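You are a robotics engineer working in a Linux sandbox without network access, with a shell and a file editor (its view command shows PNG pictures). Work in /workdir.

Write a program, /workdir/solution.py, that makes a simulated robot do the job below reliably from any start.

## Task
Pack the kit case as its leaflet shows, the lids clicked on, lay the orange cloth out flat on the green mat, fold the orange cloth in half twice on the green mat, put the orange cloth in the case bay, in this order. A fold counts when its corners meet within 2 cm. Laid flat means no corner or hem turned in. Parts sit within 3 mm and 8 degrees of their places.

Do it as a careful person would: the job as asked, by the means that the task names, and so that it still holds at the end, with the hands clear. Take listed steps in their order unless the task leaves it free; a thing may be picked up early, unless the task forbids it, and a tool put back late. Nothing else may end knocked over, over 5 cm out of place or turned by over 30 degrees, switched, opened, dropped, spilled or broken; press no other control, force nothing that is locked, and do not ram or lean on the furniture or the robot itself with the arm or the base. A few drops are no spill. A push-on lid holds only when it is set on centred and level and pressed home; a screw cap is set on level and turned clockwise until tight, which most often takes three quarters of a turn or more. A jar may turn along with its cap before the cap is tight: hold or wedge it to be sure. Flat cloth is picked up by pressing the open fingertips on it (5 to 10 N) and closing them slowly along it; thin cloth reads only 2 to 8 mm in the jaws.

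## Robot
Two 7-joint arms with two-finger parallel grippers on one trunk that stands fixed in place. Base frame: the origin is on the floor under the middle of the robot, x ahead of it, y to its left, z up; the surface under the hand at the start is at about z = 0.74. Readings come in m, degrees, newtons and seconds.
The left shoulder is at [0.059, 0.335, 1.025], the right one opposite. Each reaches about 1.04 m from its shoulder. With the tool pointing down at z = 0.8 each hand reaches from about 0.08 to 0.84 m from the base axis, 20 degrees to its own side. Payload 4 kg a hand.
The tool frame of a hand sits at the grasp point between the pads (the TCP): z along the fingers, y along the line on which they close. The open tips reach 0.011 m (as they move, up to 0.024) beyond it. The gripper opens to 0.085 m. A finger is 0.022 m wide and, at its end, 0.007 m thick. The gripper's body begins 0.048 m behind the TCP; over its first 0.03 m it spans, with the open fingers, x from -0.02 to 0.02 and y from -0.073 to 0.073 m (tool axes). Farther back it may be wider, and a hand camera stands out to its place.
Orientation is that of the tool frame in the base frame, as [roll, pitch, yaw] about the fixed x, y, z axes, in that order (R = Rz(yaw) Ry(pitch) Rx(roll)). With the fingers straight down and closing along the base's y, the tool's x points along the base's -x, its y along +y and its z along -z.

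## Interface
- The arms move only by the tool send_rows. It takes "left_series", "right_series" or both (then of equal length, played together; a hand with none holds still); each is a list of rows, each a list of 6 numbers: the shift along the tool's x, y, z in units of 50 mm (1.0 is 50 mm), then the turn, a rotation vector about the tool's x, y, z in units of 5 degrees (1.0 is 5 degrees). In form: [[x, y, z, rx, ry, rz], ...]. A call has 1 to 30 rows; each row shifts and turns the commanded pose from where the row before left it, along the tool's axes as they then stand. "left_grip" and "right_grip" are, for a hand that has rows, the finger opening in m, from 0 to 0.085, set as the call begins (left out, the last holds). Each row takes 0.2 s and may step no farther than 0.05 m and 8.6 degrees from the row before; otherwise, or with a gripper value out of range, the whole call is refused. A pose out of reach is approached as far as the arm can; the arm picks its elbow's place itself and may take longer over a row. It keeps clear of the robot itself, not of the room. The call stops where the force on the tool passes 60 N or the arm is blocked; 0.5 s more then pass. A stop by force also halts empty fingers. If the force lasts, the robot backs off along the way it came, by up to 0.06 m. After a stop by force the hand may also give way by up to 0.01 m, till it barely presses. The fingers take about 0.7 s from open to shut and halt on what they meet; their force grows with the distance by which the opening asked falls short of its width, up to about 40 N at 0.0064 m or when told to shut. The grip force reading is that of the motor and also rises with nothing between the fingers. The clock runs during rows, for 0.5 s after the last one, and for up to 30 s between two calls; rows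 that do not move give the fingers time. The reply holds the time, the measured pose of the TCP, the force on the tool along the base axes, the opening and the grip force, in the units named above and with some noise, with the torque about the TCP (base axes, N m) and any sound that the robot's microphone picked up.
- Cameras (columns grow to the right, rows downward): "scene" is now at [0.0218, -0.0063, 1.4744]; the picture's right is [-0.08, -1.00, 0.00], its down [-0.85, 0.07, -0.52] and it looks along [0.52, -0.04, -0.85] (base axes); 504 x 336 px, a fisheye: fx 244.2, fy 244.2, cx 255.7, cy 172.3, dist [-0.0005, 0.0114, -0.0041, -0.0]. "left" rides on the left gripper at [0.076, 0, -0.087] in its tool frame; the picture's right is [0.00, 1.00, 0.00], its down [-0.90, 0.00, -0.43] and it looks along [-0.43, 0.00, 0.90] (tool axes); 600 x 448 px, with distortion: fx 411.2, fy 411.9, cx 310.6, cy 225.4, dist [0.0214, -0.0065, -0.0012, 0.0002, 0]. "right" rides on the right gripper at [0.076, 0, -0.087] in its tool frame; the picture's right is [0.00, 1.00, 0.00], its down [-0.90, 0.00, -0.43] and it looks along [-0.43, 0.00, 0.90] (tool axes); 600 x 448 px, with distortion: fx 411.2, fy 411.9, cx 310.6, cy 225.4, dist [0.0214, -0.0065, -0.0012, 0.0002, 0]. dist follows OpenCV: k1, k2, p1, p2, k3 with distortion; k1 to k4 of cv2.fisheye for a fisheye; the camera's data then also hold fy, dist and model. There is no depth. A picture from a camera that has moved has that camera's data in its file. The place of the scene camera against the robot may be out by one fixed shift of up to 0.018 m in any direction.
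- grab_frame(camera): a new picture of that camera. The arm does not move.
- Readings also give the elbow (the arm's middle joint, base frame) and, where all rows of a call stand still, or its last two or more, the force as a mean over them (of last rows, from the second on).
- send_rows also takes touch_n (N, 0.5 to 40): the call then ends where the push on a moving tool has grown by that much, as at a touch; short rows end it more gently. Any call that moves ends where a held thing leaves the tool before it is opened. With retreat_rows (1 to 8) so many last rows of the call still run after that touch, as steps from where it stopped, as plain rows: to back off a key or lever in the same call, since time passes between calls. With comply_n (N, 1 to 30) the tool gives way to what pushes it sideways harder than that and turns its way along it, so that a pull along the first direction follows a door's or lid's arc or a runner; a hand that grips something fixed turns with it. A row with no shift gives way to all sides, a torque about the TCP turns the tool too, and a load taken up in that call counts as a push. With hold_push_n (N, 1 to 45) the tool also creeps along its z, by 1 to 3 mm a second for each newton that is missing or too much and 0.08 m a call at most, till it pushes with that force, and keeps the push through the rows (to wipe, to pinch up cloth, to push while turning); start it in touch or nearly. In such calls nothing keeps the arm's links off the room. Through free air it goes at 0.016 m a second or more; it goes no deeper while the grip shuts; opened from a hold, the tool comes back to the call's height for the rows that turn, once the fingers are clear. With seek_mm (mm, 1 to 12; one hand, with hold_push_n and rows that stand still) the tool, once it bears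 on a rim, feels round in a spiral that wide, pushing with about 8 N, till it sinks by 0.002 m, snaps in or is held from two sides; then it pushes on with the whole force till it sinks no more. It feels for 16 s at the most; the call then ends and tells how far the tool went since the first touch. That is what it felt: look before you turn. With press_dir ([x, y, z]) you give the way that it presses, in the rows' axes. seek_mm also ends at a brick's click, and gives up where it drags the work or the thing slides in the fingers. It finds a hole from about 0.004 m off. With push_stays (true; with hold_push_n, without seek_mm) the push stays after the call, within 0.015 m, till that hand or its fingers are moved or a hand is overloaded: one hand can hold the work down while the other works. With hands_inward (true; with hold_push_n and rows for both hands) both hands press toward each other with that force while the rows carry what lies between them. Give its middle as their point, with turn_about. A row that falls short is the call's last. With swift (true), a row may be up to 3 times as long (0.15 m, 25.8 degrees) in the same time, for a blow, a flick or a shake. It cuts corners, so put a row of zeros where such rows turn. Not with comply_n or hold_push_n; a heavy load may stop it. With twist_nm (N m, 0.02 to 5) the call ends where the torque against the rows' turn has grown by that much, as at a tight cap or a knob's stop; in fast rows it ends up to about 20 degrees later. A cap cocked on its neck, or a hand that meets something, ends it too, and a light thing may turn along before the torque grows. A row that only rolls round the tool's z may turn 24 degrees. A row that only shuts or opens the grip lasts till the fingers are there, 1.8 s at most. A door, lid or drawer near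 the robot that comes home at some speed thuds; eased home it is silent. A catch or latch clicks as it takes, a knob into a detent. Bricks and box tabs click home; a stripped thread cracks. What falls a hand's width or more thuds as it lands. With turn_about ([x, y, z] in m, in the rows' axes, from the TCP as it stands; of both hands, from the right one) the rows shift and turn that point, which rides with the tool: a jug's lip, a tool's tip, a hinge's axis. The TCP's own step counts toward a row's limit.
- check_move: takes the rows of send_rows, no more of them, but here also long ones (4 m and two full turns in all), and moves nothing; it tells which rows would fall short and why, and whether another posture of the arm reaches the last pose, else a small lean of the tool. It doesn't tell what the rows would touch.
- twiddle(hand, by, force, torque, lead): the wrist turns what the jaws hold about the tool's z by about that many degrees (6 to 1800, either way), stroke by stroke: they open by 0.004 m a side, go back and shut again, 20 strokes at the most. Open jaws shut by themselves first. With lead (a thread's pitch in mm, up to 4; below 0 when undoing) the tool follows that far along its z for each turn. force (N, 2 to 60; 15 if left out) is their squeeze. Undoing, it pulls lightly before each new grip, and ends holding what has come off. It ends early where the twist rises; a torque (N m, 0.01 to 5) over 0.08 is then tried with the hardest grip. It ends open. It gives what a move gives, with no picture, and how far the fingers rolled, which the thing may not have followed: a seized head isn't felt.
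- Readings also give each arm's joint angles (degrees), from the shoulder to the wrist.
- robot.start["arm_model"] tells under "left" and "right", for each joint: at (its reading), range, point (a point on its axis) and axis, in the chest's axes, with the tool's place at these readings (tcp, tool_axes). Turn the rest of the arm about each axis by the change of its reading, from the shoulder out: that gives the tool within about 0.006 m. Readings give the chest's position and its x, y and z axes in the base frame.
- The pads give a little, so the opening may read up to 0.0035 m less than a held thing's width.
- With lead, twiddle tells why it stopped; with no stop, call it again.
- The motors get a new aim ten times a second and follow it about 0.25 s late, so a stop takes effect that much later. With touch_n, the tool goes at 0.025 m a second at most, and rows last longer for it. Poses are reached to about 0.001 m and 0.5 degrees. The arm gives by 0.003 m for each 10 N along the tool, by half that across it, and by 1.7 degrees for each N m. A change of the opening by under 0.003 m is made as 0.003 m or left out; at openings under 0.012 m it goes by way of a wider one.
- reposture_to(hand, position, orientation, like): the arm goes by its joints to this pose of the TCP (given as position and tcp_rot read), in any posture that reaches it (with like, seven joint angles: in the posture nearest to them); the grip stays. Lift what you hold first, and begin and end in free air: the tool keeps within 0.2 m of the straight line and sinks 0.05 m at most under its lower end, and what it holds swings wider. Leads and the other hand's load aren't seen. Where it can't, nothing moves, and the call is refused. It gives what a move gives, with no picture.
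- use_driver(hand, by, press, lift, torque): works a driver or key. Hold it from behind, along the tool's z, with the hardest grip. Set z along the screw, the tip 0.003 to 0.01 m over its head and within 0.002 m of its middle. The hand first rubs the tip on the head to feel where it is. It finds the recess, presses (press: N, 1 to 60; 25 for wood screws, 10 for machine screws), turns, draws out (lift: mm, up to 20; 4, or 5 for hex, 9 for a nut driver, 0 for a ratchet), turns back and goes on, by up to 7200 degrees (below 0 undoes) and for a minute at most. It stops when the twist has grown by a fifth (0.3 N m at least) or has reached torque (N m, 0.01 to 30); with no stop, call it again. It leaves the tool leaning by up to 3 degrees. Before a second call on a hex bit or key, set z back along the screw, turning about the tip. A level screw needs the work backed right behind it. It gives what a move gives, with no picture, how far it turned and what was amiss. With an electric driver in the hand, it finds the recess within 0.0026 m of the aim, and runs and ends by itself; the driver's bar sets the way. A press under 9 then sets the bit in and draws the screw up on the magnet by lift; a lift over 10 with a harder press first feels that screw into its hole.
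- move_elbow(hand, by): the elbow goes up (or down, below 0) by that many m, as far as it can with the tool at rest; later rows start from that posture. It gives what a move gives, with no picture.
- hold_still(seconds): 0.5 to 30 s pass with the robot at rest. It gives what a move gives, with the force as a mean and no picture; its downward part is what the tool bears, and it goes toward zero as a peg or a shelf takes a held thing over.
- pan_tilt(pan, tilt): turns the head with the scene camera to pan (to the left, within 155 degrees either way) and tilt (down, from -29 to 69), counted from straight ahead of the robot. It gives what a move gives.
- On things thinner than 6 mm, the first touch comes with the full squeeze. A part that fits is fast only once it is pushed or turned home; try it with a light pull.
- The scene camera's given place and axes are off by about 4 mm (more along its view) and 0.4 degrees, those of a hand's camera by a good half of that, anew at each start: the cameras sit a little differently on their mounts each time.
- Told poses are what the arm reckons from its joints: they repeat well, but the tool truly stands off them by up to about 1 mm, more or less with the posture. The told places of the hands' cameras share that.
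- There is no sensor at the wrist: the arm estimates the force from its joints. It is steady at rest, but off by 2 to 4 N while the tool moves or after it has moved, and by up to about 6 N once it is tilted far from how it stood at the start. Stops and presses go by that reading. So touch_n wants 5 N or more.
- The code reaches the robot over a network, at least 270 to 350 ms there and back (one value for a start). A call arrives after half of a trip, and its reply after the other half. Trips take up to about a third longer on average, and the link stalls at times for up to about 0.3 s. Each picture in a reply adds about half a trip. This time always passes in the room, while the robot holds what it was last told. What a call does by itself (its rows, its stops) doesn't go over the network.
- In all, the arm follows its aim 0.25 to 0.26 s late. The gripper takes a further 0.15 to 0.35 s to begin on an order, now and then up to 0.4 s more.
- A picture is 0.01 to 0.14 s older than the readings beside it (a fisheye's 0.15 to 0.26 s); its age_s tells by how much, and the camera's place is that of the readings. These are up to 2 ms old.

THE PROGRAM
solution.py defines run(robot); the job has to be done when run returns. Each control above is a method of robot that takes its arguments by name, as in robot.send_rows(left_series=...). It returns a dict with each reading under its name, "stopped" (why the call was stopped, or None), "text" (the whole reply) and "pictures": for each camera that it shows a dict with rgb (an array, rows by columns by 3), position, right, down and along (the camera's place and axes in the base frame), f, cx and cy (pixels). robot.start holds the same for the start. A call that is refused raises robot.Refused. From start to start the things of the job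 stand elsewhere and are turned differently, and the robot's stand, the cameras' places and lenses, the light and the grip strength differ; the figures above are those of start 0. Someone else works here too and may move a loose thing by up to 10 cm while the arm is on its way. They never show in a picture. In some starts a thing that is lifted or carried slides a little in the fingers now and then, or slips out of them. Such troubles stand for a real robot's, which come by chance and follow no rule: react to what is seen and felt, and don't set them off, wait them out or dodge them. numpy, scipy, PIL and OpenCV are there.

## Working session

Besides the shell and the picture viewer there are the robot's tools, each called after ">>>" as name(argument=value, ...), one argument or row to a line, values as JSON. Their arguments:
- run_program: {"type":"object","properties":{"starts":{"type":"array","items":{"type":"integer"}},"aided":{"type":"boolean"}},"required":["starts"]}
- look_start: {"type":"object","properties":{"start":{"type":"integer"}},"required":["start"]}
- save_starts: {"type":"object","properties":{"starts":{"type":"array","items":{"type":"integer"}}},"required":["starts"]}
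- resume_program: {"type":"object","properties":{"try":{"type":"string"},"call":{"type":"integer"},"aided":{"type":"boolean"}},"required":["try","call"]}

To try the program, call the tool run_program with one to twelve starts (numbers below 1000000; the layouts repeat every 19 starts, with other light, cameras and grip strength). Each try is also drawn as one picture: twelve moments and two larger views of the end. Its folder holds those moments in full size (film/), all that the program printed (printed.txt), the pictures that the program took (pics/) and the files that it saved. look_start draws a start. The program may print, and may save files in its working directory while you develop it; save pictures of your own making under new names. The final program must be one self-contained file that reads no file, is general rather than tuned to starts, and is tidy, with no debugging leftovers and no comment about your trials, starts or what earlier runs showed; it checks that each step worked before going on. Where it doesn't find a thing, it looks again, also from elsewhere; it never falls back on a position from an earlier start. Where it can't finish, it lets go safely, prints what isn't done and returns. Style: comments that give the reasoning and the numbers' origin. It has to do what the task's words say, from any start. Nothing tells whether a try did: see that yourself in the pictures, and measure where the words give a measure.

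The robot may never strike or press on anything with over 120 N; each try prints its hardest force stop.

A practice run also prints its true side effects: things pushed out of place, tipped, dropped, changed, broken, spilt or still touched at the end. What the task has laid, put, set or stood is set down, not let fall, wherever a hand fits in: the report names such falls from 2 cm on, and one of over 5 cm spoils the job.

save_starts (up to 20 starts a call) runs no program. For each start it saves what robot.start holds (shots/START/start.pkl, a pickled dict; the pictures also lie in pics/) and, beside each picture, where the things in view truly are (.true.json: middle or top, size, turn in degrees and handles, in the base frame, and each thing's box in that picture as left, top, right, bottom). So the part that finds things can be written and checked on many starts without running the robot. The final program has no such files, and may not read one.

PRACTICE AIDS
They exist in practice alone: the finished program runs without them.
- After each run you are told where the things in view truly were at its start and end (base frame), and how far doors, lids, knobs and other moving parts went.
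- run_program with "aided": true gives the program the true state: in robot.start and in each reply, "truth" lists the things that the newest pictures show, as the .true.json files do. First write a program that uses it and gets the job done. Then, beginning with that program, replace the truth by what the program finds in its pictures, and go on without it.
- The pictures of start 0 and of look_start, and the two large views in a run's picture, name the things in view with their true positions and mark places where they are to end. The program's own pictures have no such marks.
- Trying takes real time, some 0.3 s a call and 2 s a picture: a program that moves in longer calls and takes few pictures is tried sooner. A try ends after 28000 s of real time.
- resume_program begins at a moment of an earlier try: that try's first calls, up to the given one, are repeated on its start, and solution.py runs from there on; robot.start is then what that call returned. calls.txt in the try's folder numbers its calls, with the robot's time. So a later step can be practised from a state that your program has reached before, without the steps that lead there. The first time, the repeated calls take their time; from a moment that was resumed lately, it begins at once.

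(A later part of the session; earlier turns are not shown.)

```bash
cd /workdir; ls; wc -l src/*
```

```text
__pycache__
dev
pics
runs
shots
solution.py
src
src_042
src_047
src_old_ctx5
src_old_ctx6
start0
v
   63 src/00_head.py
  183 src/10_motion.py
  247 src/20_vision.py
  201 src/25_things.py
   75 src/28_eyes.py
  254 src/30_kit.py
  121 src/35_outline.py
  462 src/40_cloth.py
   27 src/90_main.py
 1633 total
```

```bash
cd /workdir; cat src/40_cloth.py
```

```text
# ---------------------------------------------------------------------------------- handling the cloth

JAWS = 0.046                                # less cloth between the pads may be too stiff to buckle up
BITE = 0.040                                # from a corner to the pinch; nearer, its tip would stay curled
PRESS = 9                                   # newtons on the cloth while the jaws close
FIRM = 22
GIVE = 0.0006
RIDGE = {1: 0.0014, 2: 0.0029}              # the least that a ridge of so many layers reads; a hem reads less
WEDGED = 0.007
INSET = 0.016                               # hem to the middle of a finger, which is 22 mm wide
NARROW = CLOTH[0] / 4 - 0.020               # half the spacing of the hands on the folded cloth
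Fold = namedtuple('Fold', 'hang half tilt opening allowance aside')
FOLDS = [Fold(CLOTH[0] / 2, CLOTH[1] / 2 - INSET, 0, JAWS, 0.0, 0.03),
         Fold(CLOTH[1] / 2, NARROW, 6, 0.046, 0.0, 0.07)]
CAMERAS_OUT = {'left': 270, 'right': -270}  # hands side by side, jaws closing along x
CAMERAS_AHEAD = {'left': 180, 'right': -180}    # jaws closing along the line between the hands


class Cloth:
    """Spreads, folds and stows the cloth.  All three use one move: pinch it at two points, let it
    hang from them so that its own weight straightens it, and lay it down trailing behind them.
    """

    def __init__(self, arms, eyes, mat, case):
        self.arms, self.eyes, self.mat, self.case = arms, eyes, mat, case
        self.edge = mat[0] - MAT[0] / 2 - 0.015         # the bench ends just before the mat
        self.plan = Plan((self.edge, mat[1] - 0.32), mat + vec(0.30, 0.32), 0.001)
        self.missed = []                                # corners that could not be pinched
        self.folds = 0
        self.start_afresh()

    def start_afresh(self, draped=()):
        """Forget what was tried.  Sides and corners are noted by their inward bearings."""
        self.draped, self.last_gain, self.best_area = list(draped), 0, 0

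    # ---- looking

    def outline(self, views, plan):
        return Outline(views, [view.colour('cloth') * ~self.case.covers(view) for view in views], plan)

    def look(self):
        """From over the mat, and from further places while some or all of the cloth is out of view."""
        self.arms.rise(HANDS, 0.82)
        self.arms.move({'left': self.arms.rest('left'), 'right': self.eyes.above('right', self.mat)},
                       dict.fromkeys(HANDS, WIDE), speed=0.24, settle=1)
        self.arms.keep_posture('left')
        views, outline = [self.eyes.look('right')], None
        for shift in ((-0.12, -0.12), (-0.12, 0.12), (0.08, 0)):
            place = self.mat + shift
            with contextlib.suppress(Trouble):
                outline = self.outline(views, self.plan)
                hidden = outline.points[outline.cut_off & (outline.points[:, 0] > self.edge + 0.005)]
                if not len(hidden):
                    break
                place = np.clip(hidden[len(hidden) // 2], self.mat - 0.12, self.mat + 0.12)
            views.append(self.eyes.overhead('right', place))
        return outline or self.outline(views, self.plan)

    def on_mat(self, sheet):
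        corners = sheet.xy + turned(rectangle(sheet.size), sheet.yaw)
        return (abs(corners - self.mat) < MAT / 2).all()

    def lies_as(self, sheet, size, flaw):
        return self.on_mat(sheet) and sheet.flaw < flaw and abs(sheet.size - size).max() < 0.012

    # ---- moves

    def press_on(self, spots, opening, force=PRESS):
        self.arms.move({hand: shifted(p, z=0.02) for hand, p in spots.items()},
                       dict.fromkeys(spots, opening), speed=0.12)
        for hand, p in spots.items():
            self.arms.go(hand, shifted(p, z=-0.01), speed=0.025, touch_n=5)
        self.arms.play({hand: [self.arms.pose(hand)] * 3 for hand in spots}, hold_push_n=force)

    def pick_up(self, hands):
        self.arms.move({hand: shifted(self.arms.pose(hand), z=0.015) for hand in hands},
                       dict.fromkeys(hands, 0), speed=0.05)
        say('GRIP', [self.arms.width(hand) for hand in hands])
        self.check_hold(hands)

    def check_hold(self, hands):
        for hand in hands:
            if not RIDGE[1] < self.arms.width(hand) < 0.02:
                raise Trouble(f'the {hand} hand does not hold the cloth')

    def pinch(self, spots, opening=JAWS, layers=1):
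        """The slow closing under pressure leaves the grip loose, so the last of it is a plain one.

        Of two layers the lower would stay behind once the ridge is narrow, so the fingers then
        rise off the cloth and squeeze the ridge from its sides.  If the pinch caught too little,
        they open under pressure, which smooths the ridge out again.
        """
        arms = self.arms
        force = PRESS if layers == 1 else FIRM
        self.press_on(spots, opening, force)
        arms.hold(dict.fromkeys(spots, 0.009), 2, hold_push_n=force)
        if layers > 1:
            arms.move({hand: shifted(arms.pose(hand), z=GIVE * force + 0.005) for hand in spots},
                      dict.fromkeys(spots, 0), speed=0.015)
        arms.hold(dict.fromkeys(spots, 0), 2)
        widths = [arms.width(hand) for hand in spots]
        if min(widths) < RIDGE[layers] or layers > 1 and max(widths) > WEDGED:
            say('GRIP bad', widths)
            arms.hold(dict.fromkeys(spots, opening + 0.004), 3, hold_push_n=PRESS)
            raise Trouble('the pinch caught too little')
        self.pick_up(spots)

    def come_over(self, at, opening):
        """To 6 cm over a pair of spots.  at(z, wider) gives it; the hands come in wide apart."""
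        self.arms.move({hand: reachable(hand, p) for hand, p in at(0.89, 0.035).items()},
                       dict.fromkeys(HANDS, opening), speed=0.24)
        line = unit((at(TABLE, 0)['left'] - at(TABLE, 0)['right'])[:2])
        spots = {hand: reachable(hand, p, line if opening else None) for hand, p in at(TABLE, 0).items()}
        self.arms.move({hand: reachable(hand, shifted(p, z=0.06)) for hand, p in spots.items()})
        return spots

    def let_go(self, hands=HANDS):
        arms = self.arms
        arms.hold({hand: np.clip(arms.width(hand), 0.03, WIDE) for hand in hands}, 2)
        arms.move({hand: reachable(hand, shifted(arms.pose(hand), (0.01, 0), 0.075)) for hand in hands}, speed=0.1)

    @staticmethod
    def pair(xy, z, half, across=90, tilt=0, yaws=CAMERAS_OUT):
        """The hands at the ends of a level bar that points from the right one to the left one.

        They turn with the bar, and tilt away from each other to make room for their wrists.
        """
        way = heading(across)
        return {hand: pose(xy + SIDE[hand] * half * way, z, yaws[hand] + across - 90, -SIDE[hand] * lean * way)
                for hand, lean in zip(HANDS, np.broadcast_to(tilt, 2))}

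    @staticmethod
    def room_tilt(half):
        """The tilt that keeps two grippers apart, however they are turned."""
        return np.interp(half, [0.05, 0.07], [18, 10])

    def carry(self, *stops, speed=0.15, settle=0, **options):
        """Through these pairs of poses.  The bar turns about its middle, so it keeps its length."""
        def as_bar(pair):
            left, right = pair['left'], pair['right']
            span = left[:2] - right[:2]
            return vec(*(left + right)[:2] / 2, 90 + wrap(bearing(span) - 90), norm(span) / 2, *left[2:], *right[2:])

        def as_pair(bar):
            end = bar[3] * heading(bar[2])
            return {'left': reachable('left', vec(*bar[:2] + end, *bar[4:8])),
                    'right': reachable('right', vec(*bar[:2] - end, *bar[8:]))}

        path = [{hand: self.arms.pose(hand) for hand in HANDS}]
        for first, last in itertools.pairwise(map(as_bar, path + list(stops))):
            fine = [as_pair(first + share * (last - first)) for share in np.linspace(0, 1, 7)]
            count = max(sum(rows_between(a[hand], b[hand], speed) for a, b in itertools.pairwise(fine))
                        for hand in HANDS)
            path += [as_pair(first + share * (last - first))
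                     for share in np.linspace(0, 1, max(int(np.ceil(count)), 1) + 1)[1:]]
        path = path[1:] + path[-1:] * settle
        return self.arms.play({hand: [pair[hand] for pair in path] for hand in HANDS}, **options)

    @staticmethod
    def slope(start, end, top, bottom):
        """Places and heights for laying down what hangs.  The caller makes the way about 7 cm
        longer than the cloth, so that it trails and stays straight.
        """
        return [(end + left * (start - end), bottom + (top - bottom) * left ** 1.15)
                for left in np.linspace(1, 0, 9)]

    def draw_over_edge(self, y, half, hang, end, tilt=10, yaws=CAMERAS_OUT, low=0.765):
        """Hang the cloth before the bench and draw it up over the edge, which strokes it flat."""
        def at(x, z):
            return self.pair(vec(self.edge + x, y), z, half, 90, tilt, yaws)

        self.check_hold(HANDS)
        self.carry(at(-0.04, TABLE + hang + 0.015))
        self.carry(at(-0.04, min(TABLE + hang / 3, 0.85)), at(0.035, low + 0.013), speed=0.14)
        self.carry(at(end - 0.015, low), speed=0.12)

    def slide(self, outline, xy, across, stops):
        """Press on the cloth at two points of the line through xy, and slide xy through the stops.

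        Shut fingertips grip the cloth better than the mat does, so it goes along with them.  A stop
        is a place and the line's bearing there.  On the way the fingers part a little, against ripples.
        """
        offset, half = outline.chord(xy, across)
        half = np.clip(half, 0.06, 0.105)
        tilt = np.interp(half, [0.06, 0.10], [15, 0])

        def at(xy, across, z, wider):
            return self.pair(xy + offset * heading(across), z, half + wider, across, tilt, CAMERAS_AHEAD)

        self.press_on(self.come_over(functools.partial(at, xy, across), 0), 0)
        for count, stop in enumerate(stops, 1):
            self.carry(at(*stop, TABLE, 0.003 * count), speed=0.07, settle=1, hold_push_n=PRESS)
        self.arms.rise(HANDS, 0.82, speed=0.1)

    # ---- spreading

    @staticmethod
    def grip_on(hand, corner, depth):
        """Where to pinch a corner: best along its bisector.  Both fingers have to touch, so the hand
        can lean only about the line on which they close; it is turned where that would not reach.
        """
        def grip(turn):
            yaw = 180 * SIDE[hand] + wrap(CAMERAS_OUT[hand] + corner.inward + turn - 180)
            p = pose(corner.xy + depth * heading(corner.inward), TABLE, yaw)
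            if yaw_room(hand, p) < 20:
                p[3] -= 180 * np.sign(p[3] - 180 * SIDE[hand])
            return reachable(hand, p, along=heading(p[3]))

        return min(map(grip, (0, 30, -30, 60, -60, 90)), key=lambda p: max(norm(p[4:]), 15))

    def choose_corners(self, outline, laid):
        """The two points most likely to be the ends of one side, one for each hand."""
        corners = [corner for corner in outline.corners() if self.case.distance(corner.xy) > 0.03]
        if len(corners) < 2:
            raise Trouble('the cloth shows no two corners')
        if laid:
            # What hung lowest came over the edge last, and the lowest point is always a corner.
            corners.sort(key=lambda corner: corner.xy[0])
            corners[0] = corners[0]._replace(score=0.5 + corners[0].score / 2)

        @functools.cache
        def promise(hand, index):
            corner = corners[index]
            misses = sum(norm(corner.xy - place) < 0.025 for place in self.missed)
            lean = norm(reachable(hand, pose(corner.xy, TABLE, 0))[4:])
            return corner.score * 0.4 ** misses / (1 + (lean / 22) ** 4)

        def worth(indices):
            left, right = (corners[index] for index in indices)
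            line = outline.between(left, right)
            length, run, notch = line[-1, 0], len(line) * 0.001, line[:, 1].max()
            across = wrap(bearing(left.xy - right.xy) - 75)
            # The hands need room, and neither arm can reach over the other.
            value = promise('left', indices[0]) * promise('right', indices[1])
            value /= (1 + (across / 80) ** 8) * (1 + (0.105 / length) ** 12)
            if length > 0.93 * run and any(-0.04 < length - side < 0.01 for side in CLOTH):
                return 2 * value
            # A long way round passes another corner, and at a notch two different hems cross.
            return value / (1 + (run / 0.28) ** 4) / (1 + (notch / 0.05) ** 2)

        best = max(itertools.permutations(range(len(corners)), 2), key=worth)
        say('PAIR', [(corners[i].xy.round(3), round(corners[i].inward), round(corners[i].score, 2)) for i in best], round(worth(best), 2))
        return {hand: corners[index] for hand, index in zip(HANDS, best)}

    def take_corner(self, hand, corner):
        """Look at the corner from close by, since each pinch draws the cloth along."""
        for depth in (BITE, BITE + 0.008):
            self.arms.rise([hand], TABLE + 0.075)
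            view = self.eyes.look_from(hand, shifted(self.grip_on(hand, corner, depth), z=0.085), JAWS)
            near = self.outline([view], Plan(corner.xy - 0.09, corner.xy + 0.09, 0.0005)).corners()
            near = [(found.score / (1 + (norm(found.xy - corner.xy) / 0.025) ** 2), found) for found in near]
            likeness, found = max(near, key=lambda entry: entry[0], default=(0, None))
            if likeness < 0.08:
                break
            corner = found
            say('CORNER', hand, corner.xy.round(4), round(corner.inward), round(corner.score, 2))
            with contextlib.suppress(Trouble):
                return self.pinch({hand: self.grip_on(hand, corner, depth)})
            self.let_go([hand])
        self.missed.append(corner.xy)
        raise Trouble(f'the {hand} hand did not get its corner')

    def spread(self, corners):
        """Take two corners, pull the hem between them taut and lay the cloth from the edge on."""
        arms = self.arms

        def span():
            return arms.pose('left')[:2] - arms.pose('right')[:2]

        self.take_corner('right', corners['right'])
        here = arms.pose('right')
        toward = corners['left'].xy - here[:2]
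        # To make room the hand leans away; a step aside would drag the other corner along.
        lean = np.interp(norm(toward), [0.13, 0.28], [38, 0]) * unit(unit(toward) + vec(0, 0.5))
        arms.go('right', reachable('right', pose(here[:2], here[2], here[3], lean)))
        self.take_corner('left', corners['left'])
        self.missed = []
        turn = wrap(90 - bearing(span()))
        yaws = {hand: SIDE[hand] * np.clip(SIDE[hand] * (arms.pose(hand)[3] + turn), 60, 275) for hand in HANDS}
        middle, half = vec(self.edge + 0.12, self.mat[1]), norm(span()) / 2

        def aloft(half):
            return self.pair(middle, TABLE + CLOTH[0] + 0.015, half, 90, self.room_tilt(half) + 3, yaws)

        self.carry({hand: shifted(arms.pose(hand), z=0.07) for hand in HANDS},
                   aloft(max(half - 0.003, 0.05)), settle=1)
        self.check_hold(HANDS)
        self.carry(aloft(norm(CLOTH) / 2 - 0.012), speed=0.015, touch_n=5)
        half = norm(span()) / 2 - 0.001
        say('SPAN', round(2 * half, 3), [arms.width(hand) for hand in HANDS], [round(y) for y in yaws.values()])
        # The wider it is held, the less of it hangs: the long side, down to 21 cm from a diagonal.
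        end = 0.02 + np.interp(2 * half, [CLOTH[1], norm(CLOTH)], [CLOTH[0], 0.24])
        tilt = self.room_tilt(half)
        self.draw_over_edge(middle[1], half, CLOTH[0], end, tilt, yaws)
        # Let go under tension, it would jump.
        self.carry(self.pair(vec(self.edge + end, middle[1]), TABLE + 0.008, 0.98 * half, 90, tilt, yaws),
                   speed=0.1, settle=1)
        self.let_go()
        self.folds = 0
        self.start_afresh([0])

    def note_turn(self, angle):
        self.draped = [wrap(inward + angle) for inward in self.draped]

    def turn(self, outline, angle):
        """Turn the cloth about its middle and bring that to the mat's."""
        self.slide(outline, outline.middle, 90 - angle / 2, [(self.mat - vec(0.03, 0), 90 + angle / 2)])
        self.note_turn(angle)

    def drape(self, outline, inward):
        """Push the near part over the bench's edge and draw it back, pinned down all the while.

        Hanging, whatever was turned in falls open, and the edge strokes it flat on the way back.
        """
        rear = ((outline.points - outline.middle) @ heading(inward)).max()
        back = self.edge + 0.045 + CLOTH[0] - 0.55 * rear
        self.draped.append(inward)
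        self.slide(outline, outline.middle + 0.45 * rear * heading(inward), inward + 90,
                   [(vec(x, self.mat[1]), 90) for x in (self.edge + 0.03, back)])
        self.note_turn(-inward)

    def flatten(self, outline, sheet):
        """Take the next step toward a flat cloth.  False if none is needed."""
        def count(noted, flaw, within=45):
            return sum(abs(wrap(flaw.inward - inward)) < within for inward in noted)

        share = outline.area / CLOTH.prod()
        if share > self.best_area + 0.02:
            self.best_area, self.last_gain = share, max(len(self.draped) - 1, 0)
        sides, corners = outline.flaws(sheet)
        say('FLAWS', [(round(f.inward), round(f.missing * 1000)) for f in sides + corners], np.round(self.draped), self.last_gain)
        # A blunt corner may be turned in.  If it stays so after a drape, it is only puckered.
        unproven = [corner.inward for corner in corners
                    if corner.missing > 0.007 and not count(self.draped, corner, 70) or corner.missing > 0.014]
        sides = [side for side in sides if (side.missing > 0.008 or count(unproven, side, 70))
                 and not count(self.draped[self.last_gain:], side)]
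        if share > 0.5 and sides:
            inward = min(sides, key=lambda side: abs(side.inward) + 200 * count(self.draped, side)).inward
            if abs(inward) < 30:
                self.drape(outline, inward)
            else:
                self.turn(outline, -inward if abs(inward) < 110 else -90 * np.sign(inward))
        elif sheet.flaw > 0.02 or (sheet.size < CLOTH - 0.010).any():
            self.spread(self.choose_corners(outline, bool(self.draped)))
        elif abs(sheet.yaw) > 20 or not self.on_mat(sheet):
            self.turn(outline, -sheet.yaw)
        else:
            return False
        return True

    # ---- folding

    def topple(self, hands):
        """Open, and sweep the standing ridge over with the rear fingers."""
        arms = self.arms
        arms.hold(dict.fromkeys(hands, 0.025), 2)
        arms.move({hand: reachable(hand, shifted(arms.pose(hand), (0.04, 0), 0.004), vec(1, 0)) for hand in hands},
                  speed=0.04)
        arms.rise(hands, 0.82)

    def fold(self, outline, sheet):
        """Lifted by its middle the cloth hangs in two equal halves, and is laid down so.

        The half that comes to lie below goes the longer way round the bend at the fingertips, so
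        it is given that much more.
        """
        step = FOLDS[self.folds]
        xy, across = outline.halving_line(sheet, sheet.yaw)
        xy = xy - step.allowance / 2 * heading(sheet.yaw)
        self.pinch(self.come_over(lambda z, wider: self.pair(xy, z, step.half + wider, across, step.tilt),
                                  step.opening), step.opening, self.folds + 1)
        self.folds += 1
        self.carry(self.pair(xy, TABLE + step.hang + 0.03, step.half, across, step.tilt))
        end = vec(self.edge + step.hang + 0.03, self.mat[1] + step.aside)
        self.draw_over_edge(end[1], step.half, step.hang, step.hang + 0.01, step.tilt)
        self.carry({hand: reachable(hand, p - vec(0, 0, 0, 0, 35, 0), vec(1, 0))
                    for hand, p in self.pair(end, 0.755, step.half, 90, step.tilt).items()}, speed=0.1, settle=1)
        self.topple(HANDS)

    # ---- stowing

    def take_folded(self, sheet, bite=0.045):
        """Take all four layers by the far edge, which is the fold.

        A pinch from both sides would lift the top layers only.  So the near finger pins the pile
        down and stays, while the far one ploughs under its edge: the hand follows the closing.
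        """
        arms, across = self.arms, 90 + wrap(sheet.yaw - 90, 180)
        way, opening = heading(across - 90), bite + 0.006
        xy = sheet.xy + way * (sheet.size[1] / 2 - bite + opening / 2)
        spot = reachable(PACKER, pose(xy, TABLE, across + 180, -2 * way), heading(across))
        arms.go(PACKER, reachable(PACKER, shifted(spot, z=0.08)), opening)
        self.press_on({PACKER: spot}, opening)
        for width in np.linspace(opening, 0, 6)[1:]:
            arms.play({PACKER: [shifted(arms.pose(PACKER), -way * opening / 10)]}, {PACKER: width})
        arms.hold({PACKER: 0}, 2)
        self.pick_up([PACKER])
        arms.go(PACKER, reachable(PACKER, pose(xy, 0.93, across + 180)), speed=0.12)

    def stow(self, sheet):
        """Draw the folded cloth in over the lids, as over the bench's edge before."""
        def at(x, z):
            return reachable(PACKER, pose(self.case.at(vec(x, 0)), z, 270 + self.case.yaw))

        self.arms.park(['right'])
        self.take_folded(sheet)
        self.arms.go(PACKER, at(-0.145, 0.93), speed=0.15)
        self.arms.trace(PACKER, [at(-0.14, 0.86), at(-0.10, 0.825), at(-0.04, 0.815)], 0.1)
        self.arms.trace(PACKER, [at(0.0, 0.79), at(0.035, 0.765), at(0.067, 0.757)], 0.06)
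        self.let_go([PACKER])

    def in_bay(self):
        """The outline of the cloth on the case, whose wood has its hue but only half its saturation."""
        view = self.eyes.overhead('left', self.case.xy, WIDE)
        mask = cv2.morphologyEx(view.colour('cloth') * (view.saturation > 0.6), cv2.MORPH_OPEN, np.ones((5, 5)))
        return Outline([view], [mask], Plan(self.case.xy - 0.2, self.case.xy + 0.2, 0.001), TABLE + 0.015)

    def stowed(self, outline):
        sheet = outline.sheet()
        say('BAY', sheet.size.round(4), round(sheet.flaw, 4), (abs(self.case.local(outline.points) - BAY_MIDDLE) - BAY / 2).max(0).round(4))
        return ((abs(self.case.local(outline.points) - BAY_MIDDLE) < BAY / 2 + 0.003).all()
                and abs(sheet.size - CLOTH / 2).max() < 0.015 and sheet.flaw < 0.02)

    def put_down(self):
        """Whatever hangs in a hand is laid on the mat before the fingers open."""
        arms = self.arms
        holding = [hand for hand in HANDS if 0.0005 < arms.width(hand) < 0.015]
        if holding and max(arms.pose(hand)[2] for hand in holding) > 0.785:
            half = max(norm(arms.pose('left')[:2] - arms.pose('right')[:2]) / 2, 0.05)
            yaws, tilt = {hand: arms.pose(hand)[3] for hand in HANDS}, self.room_tilt(half)
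            arms.rise(HANDS, 1.0)
            self.carry(self.pair(self.mat - vec(0.08, 0), 1.0, half, 90, tilt, yaws),
                       self.pair(self.mat + vec(0.08, 0), 0.76, half, 90, tilt, yaws))
        self.let_go()

    def finish(self):
        """Look, and do the step that comes after what is seen; a failed one is thereby repeated."""
        for _ in range(60):
            outline = self.look()
            sheet = outline.sheet()
            say('SHEET', round(outline.area / CLOTH.prod(), 3), sheet.xy.round(4), round(sheet.yaw, 1), sheet.size.round(4), round(sheet.flaw, 4))
            try:
                if self.folds == 2 and self.lies_as(sheet, CLOTH / 2, 0.016):
                    self.stow(sheet)
                    if self.stowed(self.in_bay()):
                        return
                    raise SystemExit('dev stop')
                elif self.folds and self.lies_as(sheet, vec(CLOTH[1], CLOTH[0] / 2), 0.016):
                    if abs(sheet.yaw) > 20:
                        self.turn(outline, -sheet.yaw % 180 if abs(sheet.yaw) > 70 else -sheet.yaw)
                    else:
                        self.fold(outline, sheet)
                elif self.folds:
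                    raise SystemExit('dev stop')
                elif not self.flatten(outline, sheet):
                    self.fold(outline, sheet)
            except Trouble as trouble:
                say('TROUBLE', trouble)
                self.put_down()
        raise Trouble('the cloth does not come right')
```

```bash
cd /workdir; cat src/00_head.py src/10_motion.py src/28_eyes.py src/90_main.py; sed -n '/---- stowing/,/def in_bay/p' src_047/40_cloth.py
```

```text
"""Pack the kit case, then lay the cloth flat, fold it twice and stow it in the case's bay.

Lengths are in metres, angles in degrees, all in the base frame.  The sizes of the things are
those of this kit and this cloth; where they are is always taken from the pictures.
"""
import contextlib
import functools
import itertools
from collections import namedtuple

import cv2
import numpy as np
from scipy.ndimage import gaussian_filter1d, maximum_filter1d
from scipy.optimize import least_squares
from scipy.spatial.transform import Rotation

TABLE = 0.74                                # height of the bench and of the thin mat on it
HANDS = ('left', 'right')
SIDE = {'left': 1, 'right': -1}


class Trouble(Exception):
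    """A step did not go as meant; whoever catches this looks again and repeats it."""


def vec(*values):
    return np.array(values, float)


def norm(v):
    return np.linalg.norm(v, axis=-1)


def unit(v):
    return v / max(norm(v), 1e-9)


def heading(angle):
    return vec(np.cos(np.radians(angle)), np.sin(np.radians(angle)))


def bearing(v):
    return np.degrees(np.arctan2(v[1], v[0]))


def wrap(angle, period=360):
    return (angle + period / 2) % period - period / 2


def turned(points, angle):
    c, s = heading(angle)
    return np.asarray(points) @ np.array([[c, s], [-s, c]])


def at_height(points, z):
    points = np.asarray(points, float)
    return np.concatenate([points, np.broadcast_to(z, points.shape[:-1])[..., None]], -1)


def circle(radius, count=36):
    return radius * heading(np.arange(count) * 360 / count).T


# ---------------------------------------------------------------------------------- motion
# A pose is (x, y, z, yaw, lean x, lean y).  x, y, z is the end of the shut fingers.  The hand
# camera stands out toward yaw + 180 and the jaws close along yaw + 90.  The lean tips the
# fingers from straight down toward that horizontal direction, by its length in degrees.

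TIP = 0.024                                 # the shut fingertips beyond the TCP
WRIST = 0.3335                              # fingertips to wrist centre, from the arm model
ARM = 0.26, 0.715                           # shoulder to wrist: the elbow allows 0.23 to 0.735
SHOULDER = {hand: vec(0.059, 0.335 * SIDE[hand], 1.025) for hand in HANDS}
FINGERS_DOWN = np.diag([-1.0, 1.0, -1.0])
WIDE = 0.085
ROW_TIME = 0.2
ELBOW_UP = [0, 15, 0, 90, 0, 70, 0]         # the posture with every roll joint in mid-range


def pose(xy, z, yaw, lean=(0, 0)):
    return vec(xy[0], xy[1], z, yaw, lean[0], lean[1])


def shifted(p, xy=(0, 0), z=0.0):
    return p + vec(xy[0], xy[1], z, 0, 0, 0)


def tool_frame(p):
    """The TCP's place and axes at a pose."""
    turn = Rotation.from_rotvec([p[5], -p[4], 0], degrees=True) \
        * Rotation.from_euler('z', p[3], degrees=True)
    axes = turn.as_matrix() @ FINGERS_DOWN
    return p[:3] - TIP * axes[:, 2], axes


def stretch_of(hand, p):
    return norm(p[:3] - WRIST * tool_frame(p)[1][:, 2] - SHOULDER[hand])


def reachable(hand, p, along=None):
    """The pose, leant from or to the shoulder (or along a given line) till the arm gets there."""
    p = p.copy()
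    away = unit((p[:3] - SHOULDER[hand])[:2])
    if along is not None:
        away = along * np.sign(along @ away)
    for _ in range(100):
        stretch = stretch_of(hand, p)
        if ARM[0] <= stretch <= ARM[1]:
            break
        p[4:] += 0.5 * away * np.sign(stretch - ARM[1])
    return p


def yaw_room(hand, p):
    """Degrees left before the last joint ends, which it does with the camera under the forearm."""
    middle = 180 * SIDE[hand] + bearing(p[:3] - SHOULDER[hand])
    return 170 - abs(p[3] - middle)


def rows_between(a, b, speed):
    """How many rows a move takes at that speed and at 8 degrees a row, just under the limit."""
    step = b - a
    travel = norm(step[:3]) + TIP * np.radians(norm(step[4:]))
    return max(travel / (speed * ROW_TIME), (abs(step[3]) + norm(step[4:])) / 8)


class Arms:
    """Moves the hands through poses.  Rows are worked out from the pose last read."""

    def __init__(self, robot):
        self.robot = robot
        self.readings = dict(robot.start)
        self.yaw = {hand: 0.0 for hand in HANDS}

    def frame(self, hand):
        turn = Rotation.from_euler('xyz', self.readings[hand + '_tcp_rot'], degrees=True)
        return vec(*self.readings[hand + '_position']), turn.as_matrix()

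    def pose(self, hand):
        tcp, axes = self.frame(hand)
        lean = unit(axes[:2, 2]) * np.degrees(np.arccos(np.clip(-axes[2, 2], -1, 1)))
        upright = Rotation.from_rotvec([-lean[1], lean[0], 0], degrees=True).as_matrix() @ axes
        yaw = self.yaw[hand] + wrap(bearing(-upright[:, 0]) - self.yaw[hand])
        return vec(*(tcp + TIP * axes[:, 2]), yaw, *lean)

    def width(self, hand):
        return self.readings[hand + '_grip_width']

    def push(self, hand):
        return vec(*self.readings[hand + '_contact_force'])

    def call(self, control, **arguments):
        try:
            reply = getattr(self.robot, control)(**arguments)
        except self.robot.Refused as refusal:
            raise Trouble(f'{control} was refused: {refusal}') from refusal
        self.readings.update(reply)
        return reply

    def play(self, paths, grips=None, **options):
        """One row per pose.  Any stop but the touch that was asked for is trouble."""
        series = {}
        for hand, path in paths.items():
            frames = [self.frame(hand)] + [tool_frame(p) for p in path]
            series[hand] = [
                [*(axes.T @ (next_tcp - tcp) / 0.05).round(6).tolist(),
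                 *(Rotation.from_matrix(axes.T @ next_axes).as_rotvec(degrees=True) / 5)
                 .round(6).tolist()]
                for (tcp, axes), (next_tcp, next_axes) in zip(frames, frames[1:])]
        opening = {hand + '_grip': float(width) for hand, width in (grips or {}).items()}
        count = len(path)
        for first in range(0, count, 20):       # 20 rows turn less than half way round
            rows = {hand + '_series': series[hand][first:first + 20] for hand in paths}
            reply = self.call('send_rows', **rows, **opening, **options)
            opening = {}
            for hand in paths:
                self.yaw[hand] = self.pose(hand)[3]
            if reply['stopped']:
                if 'seek_mm' in options or 'as much as was asked' in reply['stopped']:
                    return reply
                raise Trouble(reply['stopped'])
            if 'out of reach' in reply['text']:
                raise Trouble('a hand fell short of its pose')
        return reply

    def move(self, targets, grips=None, speed=0.2, settle=0, **options):
        """Straight to the targets; then so many still rows."""
        starts = {hand: self.pose(hand) for hand in targets}
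        count = max(1, *(rows_between(starts[hand], targets[hand], speed) for hand in targets))
        shares = [*np.linspace(0, 1, int(np.ceil(count)) + 1)[1:], *[1] * settle]
        paths = {hand: [starts[hand] + share * (targets[hand] - starts[hand]) for share in shares]
                 for hand in targets}
        return self.play(paths, grips, **options)

    def go(self, hand, target, grip=None, **options):
        return self.move({hand: target}, None if grip is None else {hand: grip}, **options)

    def trace(self, hand, stops, speed):
        """Through these poses without a halt."""
        path = [self.pose(hand)]
        for stop in stops:
            path += list(np.linspace(path[-1], stop, int(rows_between(path[-1], stop, speed)) + 2)[1:])
        return self.play({hand: path[1:] + path[-1:]})

    def hold(self, grips, rows=1, **options):
        """Set the fingers with the hands standing still.  A gripper may be late to begin, so wait
        till each has come to its opening or squeezes something.
        """
        ways = {hand: np.sign(width - self.width(hand)) for hand, width in grips.items()}
        for order in (grips, None, None, None):
            before = {hand: self.width(hand) for hand in grips}
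            self.play({hand: [self.pose(hand)] * rows for hand in grips}, order, **options)
            if all((width - self.width(hand)) * ways[hand] < 0.002
                   or self.readings[hand + '_finger_force'] > (8 if abs(self.width(hand) - before[hand]) < 0.001 else 25)
                   for hand, width in grips.items()):
                break

    def rise(self, hands, z, **options):
        """Straight up to a height, if not there yet."""
        poses = {hand: self.pose(hand) for hand in hands}
        targets = {hand: reachable(hand, shifted(p, z=z - p[2]))
                   for hand, p in poses.items() if p[2] < z - 0.002}
        if targets:
            self.move(targets, **options)

    @staticmethod
    def rest(hand):
        """Beside the work, high above it and out of the other arm's way."""
        return pose((0.40, 0.40 * SIDE[hand]), 1.0, 180 * SIDE[hand])

    def park(self, hands):
        self.rise(hands, 0.88)
        self.move({hand: self.rest(hand) for hand in hands}, {hand: WIDE for hand in hands})

    def unwind(self, hand):
        """To the resting pose by the joints, which also puts the elbow in its best place."""
        tcp, _ = tool_frame(self.rest(hand))
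        self.call('reposture_to', hand=hand, position=tcp.tolist(), orientation=[180, 0, 0],
                  like=ELBOW_UP)
        self.yaw[hand] = 180.0 * SIDE[hand]

    def keep_posture(self, hand):
        """The arm picks its elbow's place itself and may swing it right over.  Call this at rest."""
        if abs(self.readings[hand + '_joint angles'][2]) > 60:
            self.unwind(hand)


# ---------------------------------------------------------------------------------- looking

class Eyes:
    """Takes the pictures, with each hand's camera corrected once it has been calibrated."""

    def __init__(self, arms):
        self.arms = arms
        self.fix = {camera: np.zeros(6) for camera in (*HANDS, 'scene')}
        self.mounts = {hand: [] for hand in HANDS}

    def reading_offset(self, hand):
        """The pose readings stand up to 1 mm off the frame in which the camera's place is told.

        That offset is fixed in the room while the mount turns with the hand, so pictures at
        several yaws tell them apart.
        """
        model = [np.hstack([np.eye(3), axes]) for _, axes in self.mounts[hand]] + [0.5 * np.eye(3, 6)]
        told = [place for place, _ in self.mounts[hand]] + [np.zeros(3)]
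        return np.linalg.lstsq(np.concatenate(model), np.concatenate(told), rcond=None)[0][:3]

    def look(self, camera):
        picture = dict(self.arms.call('grab_frame', camera=camera)['pictures'][camera])
        if camera not in HANDS:
            return View(picture)
        tcp, axes = self.arms.frame(camera)
        self.mounts[camera].append((picture['position'] - tcp, axes))
        picture['position'] = picture['position'] - self.reading_offset(camera)
        view = View(picture, self.fix[camera])
        view.hide_fingers(tcp, axes, self.arms.width(camera))
        return view

    def look_from(self, hand, p, grip=None):
        self.arms.go(hand, reachable(hand, p), grip, settle=1)
        return self.look(hand)

    @staticmethod
    def above(hand, xy):
        """The camera 45 cm over xy; the hand leans by the camera's own 25 degrees to look straight down."""
        return reachable(hand, pose(xy - vec(0.022, 0), 1.06, 180 * SIDE[hand], (25, 0)))

    def overhead(self, hand, xy, grip=None):
        self.arms.rise([hand], 0.88)
        return self.look_from(hand, self.above(hand, xy), grip)

    def find_work(self):
        """The mat and the case, roughly, from the head's camera.  Both hands must be at rest."""
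        bench = Plan((0.1, -0.9), (1.1, 0.9), 0.005)
        for pan, tilt in ((0, 55), (30, 50), (-30, 50)):
            self.arms.call('pan_tilt', pan=pan, tilt=tilt)
            view = self.look('scene')
            mat, _, mat_score = find_rectangle([view], 'green', MAT, TABLE, bench)
            case, yaw, case_score = find_rectangle([view], 'wood', CASE, TABLE + 0.015, bench,
                                                   range(-40, 41, 5))
            if min(mat_score, case_score) > 0.4:
                return mat, Case(case, yaw), view
        raise Trouble('the mat and the case are nowhere to be seen')

    def calibrate(self, hand, mat):
        """One view of the mat from high up and three low ones with the hand turned.

        Gives the mat's middle as the first of them shows it.
        """
        side = SIDE[hand]
        views = [self.overhead(hand, mat, WIDE)]
        for z, yaw in ((0.93, 180), (0.87, 90), (0.87, 260)):
            views.append(self.look_from(hand, pose(mat + vec(-0.14, 0.08 * side), z, yaw * side)))
        try:
            self.fix[hand] = calibrate(views)
        except Trouble as trouble:
            print(f'The {hand} camera stays as told: {trouble}.')
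        views[0].correct(self.fix[hand])
        self.arms.park([hand])
        return find_rectangle(views[:1], 'green', MAT, TABLE, Plan(mat - 0.36, mat + 0.36, 0.0025))[0]


# ---------------------------------------------------------------------------------- the job

def run(robot):
    arms = Arms(robot)
    eyes = Eyes(arms)
    to_do = ['pack the kit', 'lay the cloth flat, fold it twice and put it in the bay']
    try:
        for hand in HANDS:
            arms.unwind(hand)
        mat, case, view = eyes.find_work()
        for hand in HANDS:
            mat = eyes.calibrate(hand, mat)
        kit = Kit(arms, eyes, case, view)
        kit.pack()
        to_do.pop(0)
        say('NOTE', 'PACKED')
        Cloth(arms, eyes, mat, kit.case).finish()
        to_do.pop(0)
    except Trouble as trouble:
        say('END', trouble)
        print(f'Stopped because {trouble}.  Not done: {"; ".join(to_do)}.')
    with contextlib.suppress(Trouble):
        arms.park(HANDS)
    if not to_do:
        print('The kit is packed and the folded cloth lies in the bay.')


    # ---- stowing

    def take_folded(self, sheet):
        """Take all four layers by the far edge, which is the fold.

        A pinch from both sides would lift the top layers only.  So the near fingers pin the pile
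        down and stay, while the far ones plough under its edge: the hands follow the closing.
        """
        arms, across = self.arms, 90 + wrap(sheet.yaw - 90, 180)
        way, opening = heading(across - 90), 0.040
        xy = sheet.xy + way * (sheet.size[1] / 2 - 0.034 + opening / 2)
        self.press_on(self.come_over(lambda z, wider: {
            hand: p - vec(0, 0, 0, 0, *2 * way) for hand, p in self.pair(xy, z, NARROW + wider, across, 6).items()},
            opening), opening)
        for width in np.linspace(opening, 0, 6)[1:]:
            arms.play({hand: [shifted(arms.pose(hand), -way * opening / 10)] for hand in HANDS},
                      dict.fromkeys(HANDS, width))
        arms.hold(dict.fromkeys(HANDS, 0), 2)
        self.pick_up(HANDS)
        self.carry(self.pair(xy, 0.93, NARROW, across, 6))

    def stow(self, sheet):
        """Draw the folded cloth in over the lids, as over the bench's edge before."""
        self.take_folded(sheet)

        def at(x, z):
            return self.pair(self.case.at(vec(x, 0.003)), z, NARROW, 90 + self.case.yaw, 6)

        self.carry(at(-0.145, 0.93))
        self.carry(at(-0.14, 0.86), at(-0.10, 0.825), at(-0.04, 0.815), speed=0.1)
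        self.carry(at(0.0, 0.79), at(0.035, 0.765), at(0.067, 0.757), speed=0.06, settle=1)
        self.let_go()
        self.arms.park(['right'])

    def in_bay(self):
```

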